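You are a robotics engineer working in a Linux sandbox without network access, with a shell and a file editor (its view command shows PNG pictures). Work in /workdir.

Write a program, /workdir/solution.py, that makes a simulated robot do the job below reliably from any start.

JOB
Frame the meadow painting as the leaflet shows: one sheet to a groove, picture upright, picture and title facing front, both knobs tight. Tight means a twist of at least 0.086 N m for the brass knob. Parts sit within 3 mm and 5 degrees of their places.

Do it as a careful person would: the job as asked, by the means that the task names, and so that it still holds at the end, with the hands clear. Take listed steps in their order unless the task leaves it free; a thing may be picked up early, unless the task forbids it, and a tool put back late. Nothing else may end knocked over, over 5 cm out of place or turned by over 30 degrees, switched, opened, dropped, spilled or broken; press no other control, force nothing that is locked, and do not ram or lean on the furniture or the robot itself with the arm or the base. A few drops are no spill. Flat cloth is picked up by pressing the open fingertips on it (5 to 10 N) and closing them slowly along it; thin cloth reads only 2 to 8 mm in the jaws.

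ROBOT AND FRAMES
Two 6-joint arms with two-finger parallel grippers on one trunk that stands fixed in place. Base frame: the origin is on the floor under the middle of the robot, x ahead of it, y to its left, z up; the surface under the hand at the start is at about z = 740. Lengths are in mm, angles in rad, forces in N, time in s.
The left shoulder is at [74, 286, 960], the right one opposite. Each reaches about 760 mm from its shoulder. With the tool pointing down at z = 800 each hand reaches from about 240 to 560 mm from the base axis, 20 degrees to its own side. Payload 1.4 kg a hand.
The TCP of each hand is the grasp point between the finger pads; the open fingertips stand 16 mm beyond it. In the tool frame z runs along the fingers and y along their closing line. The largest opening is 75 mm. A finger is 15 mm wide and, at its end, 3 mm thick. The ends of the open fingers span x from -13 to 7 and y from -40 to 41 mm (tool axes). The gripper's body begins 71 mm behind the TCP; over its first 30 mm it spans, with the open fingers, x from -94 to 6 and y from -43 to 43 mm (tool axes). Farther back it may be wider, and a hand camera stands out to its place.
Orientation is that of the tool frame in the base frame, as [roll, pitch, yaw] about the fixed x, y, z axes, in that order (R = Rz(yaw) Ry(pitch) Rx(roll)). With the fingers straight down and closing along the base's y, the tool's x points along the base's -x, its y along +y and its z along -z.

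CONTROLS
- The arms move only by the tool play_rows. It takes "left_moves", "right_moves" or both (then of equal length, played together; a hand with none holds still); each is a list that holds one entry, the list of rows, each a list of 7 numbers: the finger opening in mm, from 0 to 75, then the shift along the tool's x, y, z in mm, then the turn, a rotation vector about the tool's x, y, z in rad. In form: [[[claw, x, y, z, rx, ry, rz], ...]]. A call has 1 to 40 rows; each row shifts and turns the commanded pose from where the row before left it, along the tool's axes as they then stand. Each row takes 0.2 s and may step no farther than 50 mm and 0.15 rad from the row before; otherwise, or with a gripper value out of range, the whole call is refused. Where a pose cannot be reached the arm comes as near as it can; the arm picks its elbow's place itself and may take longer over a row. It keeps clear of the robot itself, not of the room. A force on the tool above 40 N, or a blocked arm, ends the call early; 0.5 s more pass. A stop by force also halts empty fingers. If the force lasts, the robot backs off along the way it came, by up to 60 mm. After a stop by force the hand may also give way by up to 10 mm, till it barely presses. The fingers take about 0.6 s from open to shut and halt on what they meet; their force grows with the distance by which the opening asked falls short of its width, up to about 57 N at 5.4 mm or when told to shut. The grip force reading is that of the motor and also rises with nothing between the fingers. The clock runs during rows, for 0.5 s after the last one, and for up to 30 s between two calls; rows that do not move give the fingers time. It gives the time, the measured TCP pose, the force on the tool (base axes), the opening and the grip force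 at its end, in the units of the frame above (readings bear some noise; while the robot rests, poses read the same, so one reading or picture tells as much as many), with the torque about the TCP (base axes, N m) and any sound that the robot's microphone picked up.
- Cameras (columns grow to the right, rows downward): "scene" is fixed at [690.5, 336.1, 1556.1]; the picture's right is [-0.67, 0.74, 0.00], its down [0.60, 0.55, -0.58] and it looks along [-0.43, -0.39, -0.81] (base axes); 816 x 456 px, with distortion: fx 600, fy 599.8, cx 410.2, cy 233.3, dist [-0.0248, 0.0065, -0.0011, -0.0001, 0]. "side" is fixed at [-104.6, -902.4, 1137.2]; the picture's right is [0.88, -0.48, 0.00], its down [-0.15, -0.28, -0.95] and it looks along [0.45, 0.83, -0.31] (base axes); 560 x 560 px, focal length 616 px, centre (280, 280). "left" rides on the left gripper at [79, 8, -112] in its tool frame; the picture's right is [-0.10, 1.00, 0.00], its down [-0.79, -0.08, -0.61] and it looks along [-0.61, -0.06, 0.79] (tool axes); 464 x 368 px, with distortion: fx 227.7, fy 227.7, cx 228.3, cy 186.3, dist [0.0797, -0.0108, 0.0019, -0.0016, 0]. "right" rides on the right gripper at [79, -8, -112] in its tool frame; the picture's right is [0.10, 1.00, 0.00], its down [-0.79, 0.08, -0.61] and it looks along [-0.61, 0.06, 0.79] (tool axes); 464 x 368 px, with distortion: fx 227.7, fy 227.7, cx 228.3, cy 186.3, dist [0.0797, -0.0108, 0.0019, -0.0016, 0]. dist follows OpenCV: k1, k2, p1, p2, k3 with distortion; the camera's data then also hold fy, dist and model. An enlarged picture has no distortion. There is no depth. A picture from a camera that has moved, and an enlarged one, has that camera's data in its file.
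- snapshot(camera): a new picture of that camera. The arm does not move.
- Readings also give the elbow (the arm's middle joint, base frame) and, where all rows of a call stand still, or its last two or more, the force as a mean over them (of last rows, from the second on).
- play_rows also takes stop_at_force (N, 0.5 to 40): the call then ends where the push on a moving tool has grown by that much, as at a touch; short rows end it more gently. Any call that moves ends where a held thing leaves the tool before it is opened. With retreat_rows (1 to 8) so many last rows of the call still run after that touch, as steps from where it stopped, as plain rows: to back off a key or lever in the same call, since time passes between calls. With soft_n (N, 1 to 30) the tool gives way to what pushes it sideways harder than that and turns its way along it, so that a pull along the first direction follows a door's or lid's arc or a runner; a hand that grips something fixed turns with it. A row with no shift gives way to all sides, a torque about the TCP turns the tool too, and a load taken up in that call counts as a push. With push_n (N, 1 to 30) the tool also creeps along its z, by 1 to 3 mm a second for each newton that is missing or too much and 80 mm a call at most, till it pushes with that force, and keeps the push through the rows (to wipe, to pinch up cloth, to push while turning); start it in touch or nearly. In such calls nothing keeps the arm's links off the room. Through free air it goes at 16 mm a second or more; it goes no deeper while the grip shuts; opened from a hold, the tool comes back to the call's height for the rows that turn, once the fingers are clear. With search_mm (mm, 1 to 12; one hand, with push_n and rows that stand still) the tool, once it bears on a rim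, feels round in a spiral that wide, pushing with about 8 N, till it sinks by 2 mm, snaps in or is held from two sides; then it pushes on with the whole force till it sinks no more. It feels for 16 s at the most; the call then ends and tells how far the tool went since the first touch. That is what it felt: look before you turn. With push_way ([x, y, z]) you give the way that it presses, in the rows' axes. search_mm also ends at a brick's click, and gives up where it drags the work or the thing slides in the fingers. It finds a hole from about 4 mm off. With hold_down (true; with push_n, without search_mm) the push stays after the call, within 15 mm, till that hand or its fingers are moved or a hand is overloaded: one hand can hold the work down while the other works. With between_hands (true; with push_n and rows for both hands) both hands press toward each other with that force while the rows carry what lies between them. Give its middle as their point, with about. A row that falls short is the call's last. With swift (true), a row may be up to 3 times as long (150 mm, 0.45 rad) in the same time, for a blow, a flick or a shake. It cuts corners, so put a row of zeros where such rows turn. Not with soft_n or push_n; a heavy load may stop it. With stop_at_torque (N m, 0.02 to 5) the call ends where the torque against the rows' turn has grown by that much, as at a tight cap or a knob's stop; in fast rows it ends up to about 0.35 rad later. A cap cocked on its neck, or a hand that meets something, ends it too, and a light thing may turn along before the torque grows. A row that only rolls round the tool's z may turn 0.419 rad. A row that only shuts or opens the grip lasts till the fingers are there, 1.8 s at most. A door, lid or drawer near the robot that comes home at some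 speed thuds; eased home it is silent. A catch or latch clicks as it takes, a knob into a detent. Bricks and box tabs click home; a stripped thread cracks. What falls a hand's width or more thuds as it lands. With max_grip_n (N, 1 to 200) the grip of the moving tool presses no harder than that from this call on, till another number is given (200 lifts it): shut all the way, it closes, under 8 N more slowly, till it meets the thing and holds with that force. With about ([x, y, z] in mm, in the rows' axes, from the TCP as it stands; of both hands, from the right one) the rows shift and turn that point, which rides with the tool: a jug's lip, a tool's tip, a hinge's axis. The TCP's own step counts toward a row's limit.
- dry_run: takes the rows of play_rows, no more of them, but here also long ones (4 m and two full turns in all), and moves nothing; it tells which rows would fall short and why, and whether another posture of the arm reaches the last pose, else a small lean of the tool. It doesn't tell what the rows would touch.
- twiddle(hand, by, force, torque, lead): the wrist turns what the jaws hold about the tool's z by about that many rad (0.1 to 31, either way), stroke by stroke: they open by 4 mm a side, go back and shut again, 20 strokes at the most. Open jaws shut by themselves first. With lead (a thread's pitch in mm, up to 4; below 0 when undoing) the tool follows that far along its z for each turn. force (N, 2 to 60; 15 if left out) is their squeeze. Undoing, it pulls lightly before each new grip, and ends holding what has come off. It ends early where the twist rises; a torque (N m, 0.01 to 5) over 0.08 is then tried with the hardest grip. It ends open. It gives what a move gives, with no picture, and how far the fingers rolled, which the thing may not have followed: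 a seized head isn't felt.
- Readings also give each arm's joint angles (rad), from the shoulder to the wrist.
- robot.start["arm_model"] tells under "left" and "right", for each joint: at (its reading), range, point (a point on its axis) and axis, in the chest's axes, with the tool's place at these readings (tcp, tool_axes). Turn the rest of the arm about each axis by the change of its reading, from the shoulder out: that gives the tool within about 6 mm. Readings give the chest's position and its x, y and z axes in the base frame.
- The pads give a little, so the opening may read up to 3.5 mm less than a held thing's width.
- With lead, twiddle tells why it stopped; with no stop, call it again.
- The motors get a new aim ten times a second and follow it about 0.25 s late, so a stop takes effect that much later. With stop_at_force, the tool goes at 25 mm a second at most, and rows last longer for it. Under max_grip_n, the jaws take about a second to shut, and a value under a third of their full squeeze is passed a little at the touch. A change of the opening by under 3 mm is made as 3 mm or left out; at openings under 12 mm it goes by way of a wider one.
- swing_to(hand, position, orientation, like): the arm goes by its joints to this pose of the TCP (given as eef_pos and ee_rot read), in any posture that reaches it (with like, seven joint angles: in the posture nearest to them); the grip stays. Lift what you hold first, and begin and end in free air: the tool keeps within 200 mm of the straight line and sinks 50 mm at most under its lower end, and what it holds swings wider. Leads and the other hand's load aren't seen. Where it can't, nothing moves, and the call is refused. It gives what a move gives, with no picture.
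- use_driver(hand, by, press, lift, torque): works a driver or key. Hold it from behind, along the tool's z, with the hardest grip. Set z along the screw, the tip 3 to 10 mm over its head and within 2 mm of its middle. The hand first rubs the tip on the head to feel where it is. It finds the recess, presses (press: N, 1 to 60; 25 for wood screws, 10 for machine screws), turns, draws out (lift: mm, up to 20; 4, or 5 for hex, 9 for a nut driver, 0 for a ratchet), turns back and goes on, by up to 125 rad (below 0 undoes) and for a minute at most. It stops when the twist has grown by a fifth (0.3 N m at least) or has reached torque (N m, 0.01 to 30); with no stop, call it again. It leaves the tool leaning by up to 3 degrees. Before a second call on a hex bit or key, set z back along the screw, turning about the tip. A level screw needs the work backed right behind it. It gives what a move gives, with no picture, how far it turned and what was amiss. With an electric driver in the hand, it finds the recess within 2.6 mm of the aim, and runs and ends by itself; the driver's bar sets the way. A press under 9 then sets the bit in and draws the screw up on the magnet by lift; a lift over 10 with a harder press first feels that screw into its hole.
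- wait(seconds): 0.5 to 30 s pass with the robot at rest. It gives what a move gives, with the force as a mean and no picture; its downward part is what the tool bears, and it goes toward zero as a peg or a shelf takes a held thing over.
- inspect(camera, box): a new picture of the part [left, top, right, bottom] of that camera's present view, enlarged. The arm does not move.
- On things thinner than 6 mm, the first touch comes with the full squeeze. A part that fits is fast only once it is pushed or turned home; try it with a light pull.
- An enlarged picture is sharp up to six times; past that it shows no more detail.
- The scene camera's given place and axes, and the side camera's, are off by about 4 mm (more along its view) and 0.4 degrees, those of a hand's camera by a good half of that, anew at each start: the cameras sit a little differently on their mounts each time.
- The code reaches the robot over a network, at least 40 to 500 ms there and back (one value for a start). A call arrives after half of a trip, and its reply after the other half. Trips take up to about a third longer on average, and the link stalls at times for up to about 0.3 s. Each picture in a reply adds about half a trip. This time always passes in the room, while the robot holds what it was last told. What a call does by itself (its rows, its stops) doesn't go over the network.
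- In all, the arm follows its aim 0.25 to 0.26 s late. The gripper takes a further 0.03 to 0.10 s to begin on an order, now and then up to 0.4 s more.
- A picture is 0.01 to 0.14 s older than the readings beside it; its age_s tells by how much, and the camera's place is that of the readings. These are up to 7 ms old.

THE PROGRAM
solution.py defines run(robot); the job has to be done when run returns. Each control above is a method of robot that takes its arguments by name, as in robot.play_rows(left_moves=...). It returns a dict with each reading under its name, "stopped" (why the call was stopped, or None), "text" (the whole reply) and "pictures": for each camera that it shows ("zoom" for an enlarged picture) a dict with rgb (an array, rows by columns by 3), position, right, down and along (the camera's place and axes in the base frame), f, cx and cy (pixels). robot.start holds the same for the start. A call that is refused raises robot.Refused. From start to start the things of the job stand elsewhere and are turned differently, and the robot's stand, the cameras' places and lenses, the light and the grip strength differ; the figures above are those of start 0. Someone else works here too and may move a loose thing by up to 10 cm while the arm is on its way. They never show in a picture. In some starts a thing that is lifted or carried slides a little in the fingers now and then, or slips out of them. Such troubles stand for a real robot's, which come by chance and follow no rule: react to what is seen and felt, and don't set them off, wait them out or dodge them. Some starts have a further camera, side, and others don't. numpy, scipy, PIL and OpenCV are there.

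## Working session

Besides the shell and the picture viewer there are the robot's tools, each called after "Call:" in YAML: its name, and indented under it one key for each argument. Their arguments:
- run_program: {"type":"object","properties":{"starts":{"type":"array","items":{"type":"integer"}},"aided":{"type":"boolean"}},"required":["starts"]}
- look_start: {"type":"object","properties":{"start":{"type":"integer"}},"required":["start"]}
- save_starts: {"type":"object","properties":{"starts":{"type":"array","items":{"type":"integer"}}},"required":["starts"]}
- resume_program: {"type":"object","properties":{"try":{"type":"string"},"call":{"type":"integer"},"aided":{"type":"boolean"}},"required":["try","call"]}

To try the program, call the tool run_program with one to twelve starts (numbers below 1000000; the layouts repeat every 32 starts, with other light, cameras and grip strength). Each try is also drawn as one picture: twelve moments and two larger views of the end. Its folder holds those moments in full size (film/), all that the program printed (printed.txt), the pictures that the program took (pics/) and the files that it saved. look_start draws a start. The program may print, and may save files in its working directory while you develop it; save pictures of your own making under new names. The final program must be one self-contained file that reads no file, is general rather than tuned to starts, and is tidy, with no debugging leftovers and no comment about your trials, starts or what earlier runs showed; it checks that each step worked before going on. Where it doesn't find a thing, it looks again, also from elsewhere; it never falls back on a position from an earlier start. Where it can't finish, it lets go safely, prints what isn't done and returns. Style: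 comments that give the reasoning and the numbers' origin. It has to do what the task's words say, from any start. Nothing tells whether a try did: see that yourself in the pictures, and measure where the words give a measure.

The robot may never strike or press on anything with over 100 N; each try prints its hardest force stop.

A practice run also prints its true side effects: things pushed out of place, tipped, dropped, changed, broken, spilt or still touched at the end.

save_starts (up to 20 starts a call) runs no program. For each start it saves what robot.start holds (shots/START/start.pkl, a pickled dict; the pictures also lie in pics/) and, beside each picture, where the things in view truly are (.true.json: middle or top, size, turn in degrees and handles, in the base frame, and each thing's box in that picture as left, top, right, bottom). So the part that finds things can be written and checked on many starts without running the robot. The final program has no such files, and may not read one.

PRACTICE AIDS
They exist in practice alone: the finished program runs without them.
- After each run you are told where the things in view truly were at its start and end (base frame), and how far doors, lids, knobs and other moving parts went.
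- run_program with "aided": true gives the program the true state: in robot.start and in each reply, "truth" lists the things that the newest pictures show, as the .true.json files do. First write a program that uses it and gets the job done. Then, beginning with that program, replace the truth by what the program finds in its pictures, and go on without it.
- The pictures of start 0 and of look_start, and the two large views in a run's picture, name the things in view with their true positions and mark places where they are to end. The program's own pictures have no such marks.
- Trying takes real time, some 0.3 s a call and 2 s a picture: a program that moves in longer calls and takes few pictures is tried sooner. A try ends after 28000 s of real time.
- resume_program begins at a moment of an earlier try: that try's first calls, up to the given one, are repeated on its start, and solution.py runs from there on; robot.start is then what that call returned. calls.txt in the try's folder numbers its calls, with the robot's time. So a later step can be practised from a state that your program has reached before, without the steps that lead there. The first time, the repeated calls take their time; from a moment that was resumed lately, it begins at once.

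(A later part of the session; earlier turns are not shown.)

```bash
cd /workdir && wc -l dev/src/*.py && cat dev/src/c_wscan.py
```

```text
   243 dev/src/a_geom.py
   148 dev/src/b_shapes.py
   314 dev/src/c_vision.py
   102 dev/src/c_wscan.py
   160 dev/src/d_kin.py
   160 dev/src/e_grasps.py
   319 dev/src/f_bench.py
   319 dev/src/g_worker.py
   278 dev/src/h_find.py
   543 dev/src/i_job.py
    10 dev/src/z_run.py
  2596 total


# ---------------------------------------------------------------------------
# Seeking a body that may be anywhere
# ---------------------------------------------------------------------------

SIGHTS = unit(np.random.default_rng(0).standard_normal((400, 3)))  # about 10 degrees apart


@functools.lru_cache(maxsize=None)
def sketches(shape, count=72):
    """For each of the sights, points spread over the edges that show from there, and those edges' directions."""
    random, found = np.random.default_rng(0), []
    for sight in SIGHTS:
        eye = shape.corners.mean(axis=0) + 700 * sight
        edges = shape.outline(eye)
        ways = edges[:, 1] - edges[:, 0]
        ends = np.r_[0, np.linalg.norm(np.cross(ways, sight), axis=1).cumsum()]
        part, edge = np.modf(np.interp(np.linspace(0, ends[-1], 6 * count + 2)[1:-1], ends, np.arange(len(ends))))
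        points, ways = edges[edge.astype(int), 0] + part[:, None] * ways[edge.astype(int)], ways[edge.astype(int)]
        shown = np.r_[np.flatnonzero(~shape.hides(points, eye)), 0]
        pick = random.permutation(shown[np.linspace(0, len(shown) - 1, count, endpoint=False).astype(int)])
        found.append(np.r_[points[pick], unit(ways[pick])])
    return np.array(found, np.float32).reshape(len(SIGHTS), 2, count, 3)


@functools.lru_cache(maxsize=None)
def rests(shape):
    """The poses in which a body lies still on level ground, with its middle over the origin."""
    hull, middle, found = ConvexHull(shape.corners), (shape.corners.min(axis=0) + shape.corners.max(axis=0)) / 2, []
    for plane in np.unique(hull.equations.round(3), axis=0):
        down = unit(plane[:3] + 1e-6)
        pose = frame(rot(unit(np.cross(down, -Z)) * np.arccos(-down[2]))) @ shift(*-middle)
        corners = carry(pose, shape.corners)
        base = corners[corners[:, 2] < corners[:, 2].min() + 0.1, :2]
        # It tips over if its middle is not well above that face, or is high above a small one.
        if ConvexHull(base, qhull_options="QJ").equations[:, 2].max() < 0.2 * corners[:, 2].min():
            found.append(shift(z=-corners[:, 2].min()) @ pose)
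    return np.array(found)


def tumbles(shape, middle, count=300000):
    """Poses of a body about that place, as it may lie aslant against or across things as high as the foot."""
    random, reach = np.random.default_rng(0), max(25, shape.bound.radii / 2)
    tilts = frame(rot(random.normal(0, 12 * DEG, (1000, 3)))) @ random.choice(rests(shape), 1000)
    tilts[:, :3, 3] -= carry(tilts, [shape.centroid])[:, 0] * (1, 1, 0)
    tilts[:, 2, 3] -= carry(tilts, shape.corners)[..., 2].min(axis=1)
    spots = random.uniform((*middle[:2] - reach, TABLE_Z - 4), (*middle[:2] + reach, FOOT_Z + 4), (count, 3))
    return (frame(rot(random.uniform(0, 2 * np.pi, (count, 1)) * Z), spots) @ random.choice(tilts, count)).astype(np.float32)


def likeness(picture, shape, poses, blur, count=None):
    """For each pose, the share of the body's edges that have one of the picture's within about `blur` mm."""
    if len(poses) > 4000:
        return np.concatenate([likeness(picture, shape, part, blur, count)
                               for part in np.array_split(poses, len(poses) // 3000 + 1)])
    seen = (inv(picture.pose) @ poses).astype(np.float32)
    middles = carry(seen, [shape.corners.mean(axis=0)])
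    sketch = sketches(shape)[((-middles @ seen[:, :3, :3])[:, 0] @ SIGHTS.T).argmax(axis=1), :, :count]
    turned = np.ascontiguousarray(np.moveaxis(sketch @ np.swapaxes(seen[:, None, :3, :3], -1, -2), (1, 3), (0, 1)))
    (x, y, z), (dx, dy, dz) = turned[0] + seen[:, :3, 3].T[..., None], turned[1]
    z = np.maximum(z, 1)
    u, v = (w / z * float(picture.f) + float(middle) for w, middle in zip((x, y), picture.middle))
    width = np.maximum(blur * picture.f / np.maximum(middles[..., 2], 1), 1.2).astype(np.float32)
    return picture.nearness(u, v, np.arctan2(x * dz - z * dx, z * dy - y * dz), width).mean(axis=1)


def scan(pictures, shape, guesses, step, keep=4, tumbled=False):
    """The most likely poses of a body, best first, from guesses about `step` mm apart.

    Unless it has tumbled, it keeps the guesses' heights and leans.
    """
    def ranked(poses, *how):
        return poses[np.argsort(-sum(likeness(picture, shape, poses, *how) for picture in pictures))]

    def busy(picture):
        """Most guesses lie on the bare table, with no edge anywhere near their middles."""
        seen = carry(inv(picture.pose), guesses[:, :3, :3] @ middle + guesses[:, :3, 3])
        u, v = np.clip(picture.pixels(seen) + 1.5, 0, picture.size + 1).astype(int).T
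        return picture.distances.min(axis=0)[v, u] < np.minimum((2 + radius / 5) * picture.f / seen[:, 2], 250)

    random, middle = np.random.default_rng(0), shape.corners.mean(axis=0)
    radii = np.linalg.norm(np.cross(shape.corners - middle, np.eye(3)[:, None]), axis=2).max(axis=1)  # about its axes
    radius = np.linalg.norm(shape.corners - middle, axis=1).max()
    poses = guesses[np.any([busy(picture) for picture in pictures], axis=0)]
    if not len(poses):
        return []
    poses = ranked(poses, 0.7 * step, 20)[:6000]
    for blur, rivals in zip(step * np.array([0.7, 0.5, 0.35, 0.22, 0.14]), (150, 80, 40, 20, keep)):
        poses = ranked(poses, blur)
        # Guesses that are nearly alike count once, so that rival solutions stay alive.
        marks, best = carry(poses, middle + radius * np.eye(3)).reshape(-1, 9), []
        left = np.arange(len(poses))
        while len(left) and len(best) < rivals:
            best.append(poses[left[0]])
            left = left[np.abs(marks[left] - marks[left[0]]).max(axis=1) > 1.5 * step]
        poses = np.repeat(best, 6000 // len(best), axis=0)
        shifts, spins = random.standard_normal((2, len(poses), 3)) * blur * random.uniform(0, 1.2, (len(poses), 1))
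        turns = rot(1.5 * (np.einsum("nij,nj->ni", poses[:, :3, :3], spins / radii) if tumbled else spins * Z / radius))
        pivots = carry(poses, [middle])[:, 0]
        poses = frame(turns, pivots + shifts * (1, 1, tumbled) - np.einsum("nij,nj->ni", turns, pivots)) @ poses
    return best
```

```bash
cd /workdir && cat dev/src/a_geom.py dev/src/b_shapes.py
```

```text
import copy
import functools
import itertools

import cv2
import numpy as np
from scipy.linalg import eigh
from scipy.optimize import least_squares
from scipy.sparse.csgraph import dijkstra
from scipy.spatial import ConvexHull, cKDTree
from scipy.spatial.distance import cdist
from scipy.spatial.transform import Rotation

DEG = np.pi / 180
X, Y, Z = np.eye(3)


# ---------------------------------------------------------------------------
# Rigid poses: 4 x 4 matrices or stacks of them, lengths in mm
# ---------------------------------------------------------------------------

def rot(vector):
    if np.ndim(vector) > 1:
        return Rotation.from_rotvec(vector).as_matrix()
    return cv2.Rodrigues(np.asarray(vector, float))[0]


def rotvec(matrix):
    return Rotation.from_matrix(matrix[..., :3, :3]).as_rotvec()


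def frame(rotation=np.eye(3), position=(0, 0, 0)):
    pose = np.zeros(np.shape(rotation)[:-2] + (4, 4))
    pose[..., :3, :3], pose[..., :3, 3], pose[..., 3, 3] = rotation, position, 1
    return pose


def shift(x=0.0, y=0.0, z=0.0):
    return frame(position=(x, y, z))


def turn(axis, degrees):
    return frame(rot(np.asarray(axis) * degrees * DEG))


def inv(pose):
    back = np.swapaxes(pose[..., :3, :3], -1, -2)
    return frame(back, -(back @ pose[..., :3, 3:])[..., 0])


def twist(six):
    return frame(rot(six[..., 3:]), six[..., :3])


def untwist(pose):
    return np.concatenate([pose[..., :3, 3], rotvec(pose)], axis=-1)


def rigid(pose):
    """The pose without the rounding errors that products with inverses would blow up."""
    return twist(untwist(pose))


def carry(pose, points):
    """The points as moved by the pose; by a stack of poses, one set of points for each."""
    offset = pose[:3, 3] if pose.ndim == 2 else pose[..., None, :3, 3]
    return np.asarray(points, float) @ np.swapaxes(pose[..., :3, :3], -1, -2) + offset


def unit(vector):
    return vector / np.linalg.norm(vector, axis=-1, keepdims=True)


def heading(pose):
    """Turn about the vertical in degrees."""
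    return np.arctan2(pose[1, 0], pose[0, 0]) / DEG


def lean(pose):
    """Angle between the pose's z and the vertical in degrees."""
    return np.arccos(np.clip(pose[2, 2], -1, 1)) / DEG


def level(x, y, z, degrees=0.0):
    return shift(x, y, z) @ turn(Z, degrees)


def apart(a, b):
    """Distance (mm) and angle (degrees) between two poses."""
    six = untwist(inv(a) @ b)
    return np.linalg.norm(six[:3]), np.linalg.norm(six[3:]) / DEG


def blend(a, b, part):
    """The pose that lies `part` of the straight way from a to b."""
    return frame(a[:3, :3] @ rot(part * rotvec(inv(a) @ b)), a[:3, 3] + part * (b[:3, 3] - a[:3, 3]))


def spread(mm, degrees):
    """Square root of a pose's covariance, from standard deviations along and about its own axes."""
    return np.diag(np.r_[np.broadcast_to(mm, 3), np.broadcast_to(degrees, 3) * DEG])


class Balls:
    """A cluster of balls, as a screen that hides what is behind it."""

    def __init__(self, middles, radii):
        self.middles, self.radii = middles, radii

    def hides(self, points, eye, grow=0.0):
        way = points - eye
        part = np.clip(way @ (self.middles - eye).T / (way ** 2).sum(axis=1, keepdims=True), 0, 1)
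        return (np.linalg.norm(eye + part[..., None] * way[:, None] - self.middles, axis=2) < self.radii + grow).any(axis=1)


class Shape:
    """A body as the cameras see it (edges, round outlines) and as it blocks (convex solids)."""

    def __init__(self):
        self.edges, self.rods, self.balls, self.solids, self.corners = [], [], [], [], np.zeros((0, 3))
        self.opaque = self.solids

    def bound(self):
        middle = (self.corners.min(axis=0) + self.corners.max(axis=0)) / 2
        return Balls(middle[None], np.linalg.norm(self.corners - middle, axis=1).max())

    def centroid(self):
        points = np.random.default_rng(0).uniform(self.corners.min(axis=0), self.corners.max(axis=0), (20000, 3))
        return points[self.gap(points) < 0].mean(axis=0)

    def solid(self, points):
        hull = ConvexHull(points)
        self.solids.append(np.unique(hull.equations.round(6), axis=0))
        self.corners = np.r_[self.corners, np.asarray(points, float)[hull.vertices]]
        return self

    def join(self, other, pose):
        """Take in the straight edges and the solids of another body that has this pose."""
        self.edges += list(carry(pose, other.edges))
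        self.solids += [planes @ inv(pose) for planes in other.solids]
        self.corners = np.r_[self.corners, carry(pose, other.corners)]
        return self

    def line(self, *points):
        self.edges += [(a, b) for a, b in zip(points, points[1:])]
        return self

    def block(self, xs, ys, zs):
        return self.solid(list(itertools.product(xs, ys, zs)))

    def box(self, xs, ys, zs):
        for z in zs:
            self.rim(xs, ys, z)
        for x, y in itertools.product(xs, ys):
            self.line((x, y, zs[0]), (x, y, zs[1]))
        return self.block(xs, ys, zs)

    def rim(self, xs, ys, z):
        (a, b), (c, d) = xs, ys
        return self.line((a, c, z), (b, c, z), (b, d, z), (a, d, z), (a, c, z))

    def tenon(self, x, y, depth):
        """A tenon of these half widths under the origin. Its last 2.8 mm taper by 1.3 mm, from a bend that hardly shows."""
        ribs = [[(a * x, b * y, 0), (a * x, b * y, 2.8 - depth), (a * (x - 1.3), b * (y - 1.3), -depth)]
                for a, b in itertools.product((-1, 1), repeat=2)]
        for rib in ribs:
            self.line(*rib)
        return self.solid(np.concatenate(ribs)).rim((-x, x), (-y, y), 0).rim((1.3 - x, x - 1.3), (1.3 - y, y - 1.3), -depth)

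    def profile(self, outline, ys):
        """Edges of an outline in x and z that is drawn out along y."""
        for y in ys:
            self.line(*[(x, y, z) for x, z in outline + outline[:1]])
        for x, z in outline:
            self.line((x, ys[0], z), (x, ys[1], z))
        return self

    def ring(self, x, y, z, radius, sides=16):
        # The chords straddle the circle, so that on average they lie on it.
        reach = radius * 1.5 / (0.5 + np.cos(np.pi / sides))
        angles = np.linspace(0, 2 * np.pi, sides + 1)
        return self.line(*[(x + reach * np.cos(a), y + reach * np.sin(a), z) for a in angles])

    def rod(self, x, y, zs, radius):
        self.rods.append((x, y, zs, radius))
        angles = np.arange(12) * np.pi / 6
        return self.solid([(x + radius * np.cos(a), y + radius * np.sin(a), z) for a in angles for z in zs])

    def ball(self, middle, radius):
        self.balls.append((np.array(middle, float), radius))
        ways = np.array([w for w in itertools.product((-1, 0, 1), repeat=3) if any(w)], float)
        return self.solid(middle + 0.97 * radius * unit(ways))

    def outline(self, eye):
        """All straight edges, and the outlines that the rods and balls have for an eye at that place."""
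        edges = list(self.edges)
        for middle, radius in self.balls:
            across = np.linalg.svd([eye - middle])[2][1:]
            angles = np.linspace(0, 2 * np.pi, 17)
            rim = middle + 1.01 * radius * np.c_[np.cos(angles), np.sin(angles)] @ across
            edges += zip(rim, rim[1:])
        for x, y, zs, radius in self.rods:
            to_eye = eye[:2] - (x, y)
            far = np.linalg.norm(to_eye)
            if far > 1.5 * radius:
                for side in (-1, 1):
                    a = np.arctan2(to_eye[1], to_eye[0]) + side * np.arccos(radius / far)
                    edges.append([(x + radius * np.cos(a), y + radius * np.sin(a), z) for z in zs])
        return np.array(edges, float).reshape(-1, 2, 3)

    def hides(self, points, eye, grow=-0.15):
        """Which of the points lie behind this body for the eye (all in the body's frame)."""
        hidden, near = np.zeros(len(points), bool), self.bound.hides(points, eye, 1)
        points = points[near].T
        for planes in self.opaque if near.any() else ():
            outside = planes[:, :3] @ points + planes[:, 3:] - grow
            rate = planes[:, :3] @ (eye[:, None] - points)
            cut = -outside / np.where(np.abs(rate) < 1e-9, 1e-9, rate)
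            enter = np.where(rate <= -1e-9, cut, 0).max(axis=0)
            leave = np.where(rate > -1e-9, cut, 1).min(axis=0)
            hidden[near] |= (leave > np.maximum(enter, 0)) & (enter < 1)
        return hidden

    def gap(self, points):
        """Distance of each point from this body (a lower bound; below 0 inside)."""
        beyond = points - np.clip(points, self.corners.min(axis=0), self.corners.max(axis=0))
        gap = np.sqrt(np.einsum("...k,...k->...", beyond, beyond))
        near = gap < 60
        faces = np.min([(p[:, :3] @ points[near].T + p[:, 3:]).max(axis=0) for p in self.solids], axis=0)
        gap[near] = np.where(gap[near] > 0, np.maximum(gap[near], faces), faces)
        return gap

    def beads(self, spacing=12):
        """Points on the corners and along the edges."""
        runs = [np.linspace(a, b, int(np.linalg.norm(np.subtract(a, b)) / spacing) + 2) for a, b in self.edges]
        points = np.concatenate([self.corners] + runs)
        return points[np.unique(np.round(points / 5), axis=0, return_index=True)[1]]


def span(middle, size):
    return middle - size / 2, middle + size / 2


# ---------------------------------------------------------------------------
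# The kit, measured in enlarged pictures. All bodies have x toward the back of
# the frame, y to its left and z up.
# ---------------------------------------------------------------------------

TABLE_Z = 740.0
FOOT_Z, BOARD_Z, RACK_Z = 762.0, 761.0, 749.0  # top faces, which hold the origins of these three
FRAME_X = 14.0  # plane of the frame on the foot
POST_Y = 64.0
POST_HEIGHT, STUD_HEIGHT = 157.0, 28.0
POST_TENON, RAIL_TENON, TITLE_TENON = 16.0, 10.0, 8.0
RAIL_LENGTH = 100.6
RAIL_FLOOR = 14.0  # the sheets stand on the floor of the bottom rail's channel
GROOVE_PITCH, GROOVE_WIDTH = 6.2, 3.1
SHEET_WIDTH, SHEET_HEIGHT = 112.0, 148.0
TOP_HEIGHT = 20.0
THREAD, PITCH = 4.6, 0.8  # a knob slides down its stud to this height; from there on it is screwed
SHEETS = ["backing board", "meadow painting", "window mount", "clear pane"]  # from the rear groove to the front one
POSTS, KNOBS = ["first upright", "second upright"], ["first knob", "second knob"]


def foot_shape():
    shape = Shape().box(span(0, 96), span(0, 190), (-20, 0))
    for side in (-1, 1):
        shape.rim(span(FRAME_X, 22.8), span(side * POST_Y, 12.8), 0)
    return shape.rim(span(FRAME_X, 10.8), span(0, 60.8), 0).rim(span(-29, 8.8), span(0, 40.8), 0)


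def board_shape():
    shape = Shape().box(span(0, 190), span(0, 260), (-20.7, 0))
    return shape.rim(span(0, 8.8), span(85, 40.8), 0).rim(span(45, 10.8), span(-65, 60.8), 0)


def rack_shape():
    shape = Shape().box(span(0, 160), span(0, 280), (-8, 0))
    for x, y, side in itertools.product((-50, 52), (-70, 70), (-1, 1)):
        shape.box(span(x + side * 5.5, 8), span(y, 80), (0, 22))
    return shape


def post_shape():
    """Origin on the shoulder above the tenon; the grooves face +y."""
    shape, top = Shape(), POST_HEIGHT
    shape.block((-16, 16), (-7, 7), (0, top)).tenon(11, 6, POST_TENON)
    shape.rod(0, 0, (top, top + STUD_HEIGHT - 1), 2.4).rim((-16, 16), (-7, 7), top)
    shape.line((-16, 13, 0), (-16, -7, 0), (16, -7, 0), (16, 13, 0))
    walls = [-16] + [k * GROOVE_PITCH + s * GROOVE_WIDTH / 2 for k in (-1.5, -0.5, 0.5, 1.5) for s in (-1, 1)] + [16]
    for a, b in zip(walls[::2], walls[1::2]):
        # The last 4 mm of each rib are bevelled as a lead-in for the sheets.
        shape.block((a, b), (7, 13), (0, top - 2)).line((a, 13, 0), (b, 13, 0))
    for x in walls:
        # One rib looks like the next, so in full length they would outvote the edges that tell them apart.
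        shape.line((x, 13, top - 4), (x, 13, 0 if abs(x) == 16 else top - 30))
    return shape.line((-16, -7, 0), (-16, -7, top)).line((16, -7, 0), (16, -7, top))


def rail_shape():
    """Origin on the shoulder above the tenon."""
    ys = span(0, RAIL_LENGTH)
    half = [(16, 0), (16, 20), (11.7, 20), (11.7, RAIL_FLOOR)]
    shape = Shape().profile(half + [(-x, z) for x, z in half[::-1]], ys).tenon(5, 30, RAIL_TENON)
    return shape.block((-16, 16), ys, (0, RAIL_FLOOR)).block((-16, -11.7), ys, (0, 20)).block((11.7, 16), ys, (0, 20))


def top_shape():
    """Origin under the middle. Only the channel for the sheets tells the underside from the top."""
    shape = Shape().box(span(0, 32), span(0, 142), (0, TOP_HEIGHT)).rim(span(0, 23.7), span(0, 116.3), 0)
    for y, z in itertools.product((-POST_Y, POST_Y), (0, TOP_HEIGHT)):
        shape.ring(0, y, z, 3.15, 8)
    return shape


def title_shape():
    """Origin on the shoulder above the tenon; the plate is on the sloping face."""
    section, ys = [(-8, 0), (8, 0), (8, 16), (0, 16), (-8, 2)], span(0, 68)
    shape = Shape().profile(section, ys).solid([(x, y, z) for x, z in section for y in ys])
    low, high = (-7.5, 3.5), (-1.1, 14.8)
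    shape.line(*[(x, y, z) for (x, z), y in ((low, -31), (low, 31), (high, 31), (high, -31), (low, -31))])
    return shape.tenon(4, 20, TITLE_TENON)


def knob_shape():
    """Origin under the middle: a knurled collar with a ball on it."""
    return Shape().rod(0, 0, (1.5, 10), 8.9).ring(0, 0, 10, 8.9).ball((0, 0, 15.3), 6.3)


def sheet_shape(side=0.0, end=0.0, window=False):
    """Origin under the middle of the lower edge. A picture or a window may leave borders of these widths."""
    xs, ys, zs = (-1, 1), span(0, SHEET_WIDTH), (0, SHEET_HEIGHT)
    shape, (a, b), (c, d) = Shape().box(xs, ys, zs), span(0, SHEET_WIDTH - 2 * side), (end, SHEET_HEIGHT - end)
    for x in xs[:bool(side) + window]:
        shape.line((x, a, c), (x, b, c), (x, b, d), (x, a, d), (x, a, c))
    if window:
        shape.opaque = (Shape().block(xs, (ys[0], a), zs).block(xs, (b, ys[1]), zs)
                        .block(xs, ys, (0, c)).block(xs, ys, (d, SHEET_HEIGHT)).solids)
    return shape


def leaflet_shape():
    """Origin under the lower edge of its sheet, which leans back by 30 degrees on a stand with two ribs."""
    shape = Shape().line((0, -210, 1), (153, -210, 265), (153, 210, 265), (0, 210, 1)).rim((0, 193), (-210, 210), 1)
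    shape.solid([(x + back, y, z) for x, z in ((0, 0), (153, 265)) for y in (-210, 210) for back in (0, 2)])
    for rib in (-126, 126):
        shape.line((5, rib, 1), (183, rib, 1), (123, rib, 210))
        shape.solid([(x, y, z) for x, z in ((2, 0), (183, 0), (123, 210)) for y in span(rib, 2)])
    return shape


# The robot's mast, and the table.
SURROUNDINGS = Shape().block((-100, 30), span(0, 120), (860, 1800)).block((0, 2000), span(0, 3000), (0, TABLE_Z))
# Till the large things are found, the hands stay above the uprights' studs, and farther out above the leaflet.
UNEXPLORED = copy.deepcopy(SURROUNDINGS).block((170, 2000), span(0, 3000), (0, 935))
UNEXPLORED.block((600, 2000), span(0, 3000), (0, 985))

SHAPES = {"slab": Shape().box((-80, 164), span(0, 868), (796, 860)),  # the arms stand on it
          "leaflet": leaflet_shape(), "foot": foot_shape(), "board": board_shape(), "rack": rack_shape(),
          "bottom rail": rail_shape(), "top rail": top_shape(), "title block": title_shape(),
          **dict.fromkeys(POSTS, post_shape()), **dict.fromkeys(KNOBS, knob_shape()),
          **dict(zip(SHEETS, [sheet_shape(), sheet_shape(8, 10), sheet_shape(12, 16, True), sheet_shape(3, 3, True)]))}

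LARGE = {"board": BOARD_Z, "foot": FOOT_Z, "rack": RACK_Z, "leaflet": TABLE_Z}  # each with its origin's height
FAINT = ["board", "rack", *SHEETS, *KNOBS]  # pale, clear or shiny: a good part of their edges may not show

# Where the board and the rack keep their parts.
STORED = {POSTS[0]: ("board", shift(62, 85)), POSTS[1]: ("board", shift(62, 15)),
          KNOBS[0]: ("board", shift(-62, 105)), KNOBS[1]: ("board", shift(-62, 60)),
          "top rail": ("board", shift(-58, -45)),
          **{name: ("rack", shift(x, y)) for name, (x, y) in zip(SHEETS, [(52, -70), (52, 70), (-50, -70), (-50, 70)])}}
# The board has slots for these two as well, but they mostly lie about.
SLOTS = {"bottom rail": ("board", shift(45, -65)), "title block": ("board", shift(0, 85))}


# A finger is a wedge with a straight edge at x = 6. Its sections: z, the x of the slanting edge, thickness.
FINGER = np.array([(16, -6, 3), (-8, -26, 6), (-26, -44, 10), (-42, -66, 16), (-56, -95, 21), (-71, -95, 21)], float)


@functools.lru_cache(maxsize=None)
def hand_shape(opening):
    """The hand without its camera, in the tool's frame; measured in side views."""
    shape = Shape()
    for side in (-1, 1):
        for pair in zip(FINGER, FINGER[1:]):
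            shape.solid([(x, side * (opening / 2 + y), z) for z, far, thick in pair
                         for x, y in ((6, 0), (6, thick), (far, 0), (far, min(thick, 3 + thick / 3)))])
    shape.block((-95, 6), (-42, 42), (-93, -64)).block((-96, -73), (-14, 14), (-110, -93))
    return shape.rod(-44, 0, (-198, -93), 30)
```

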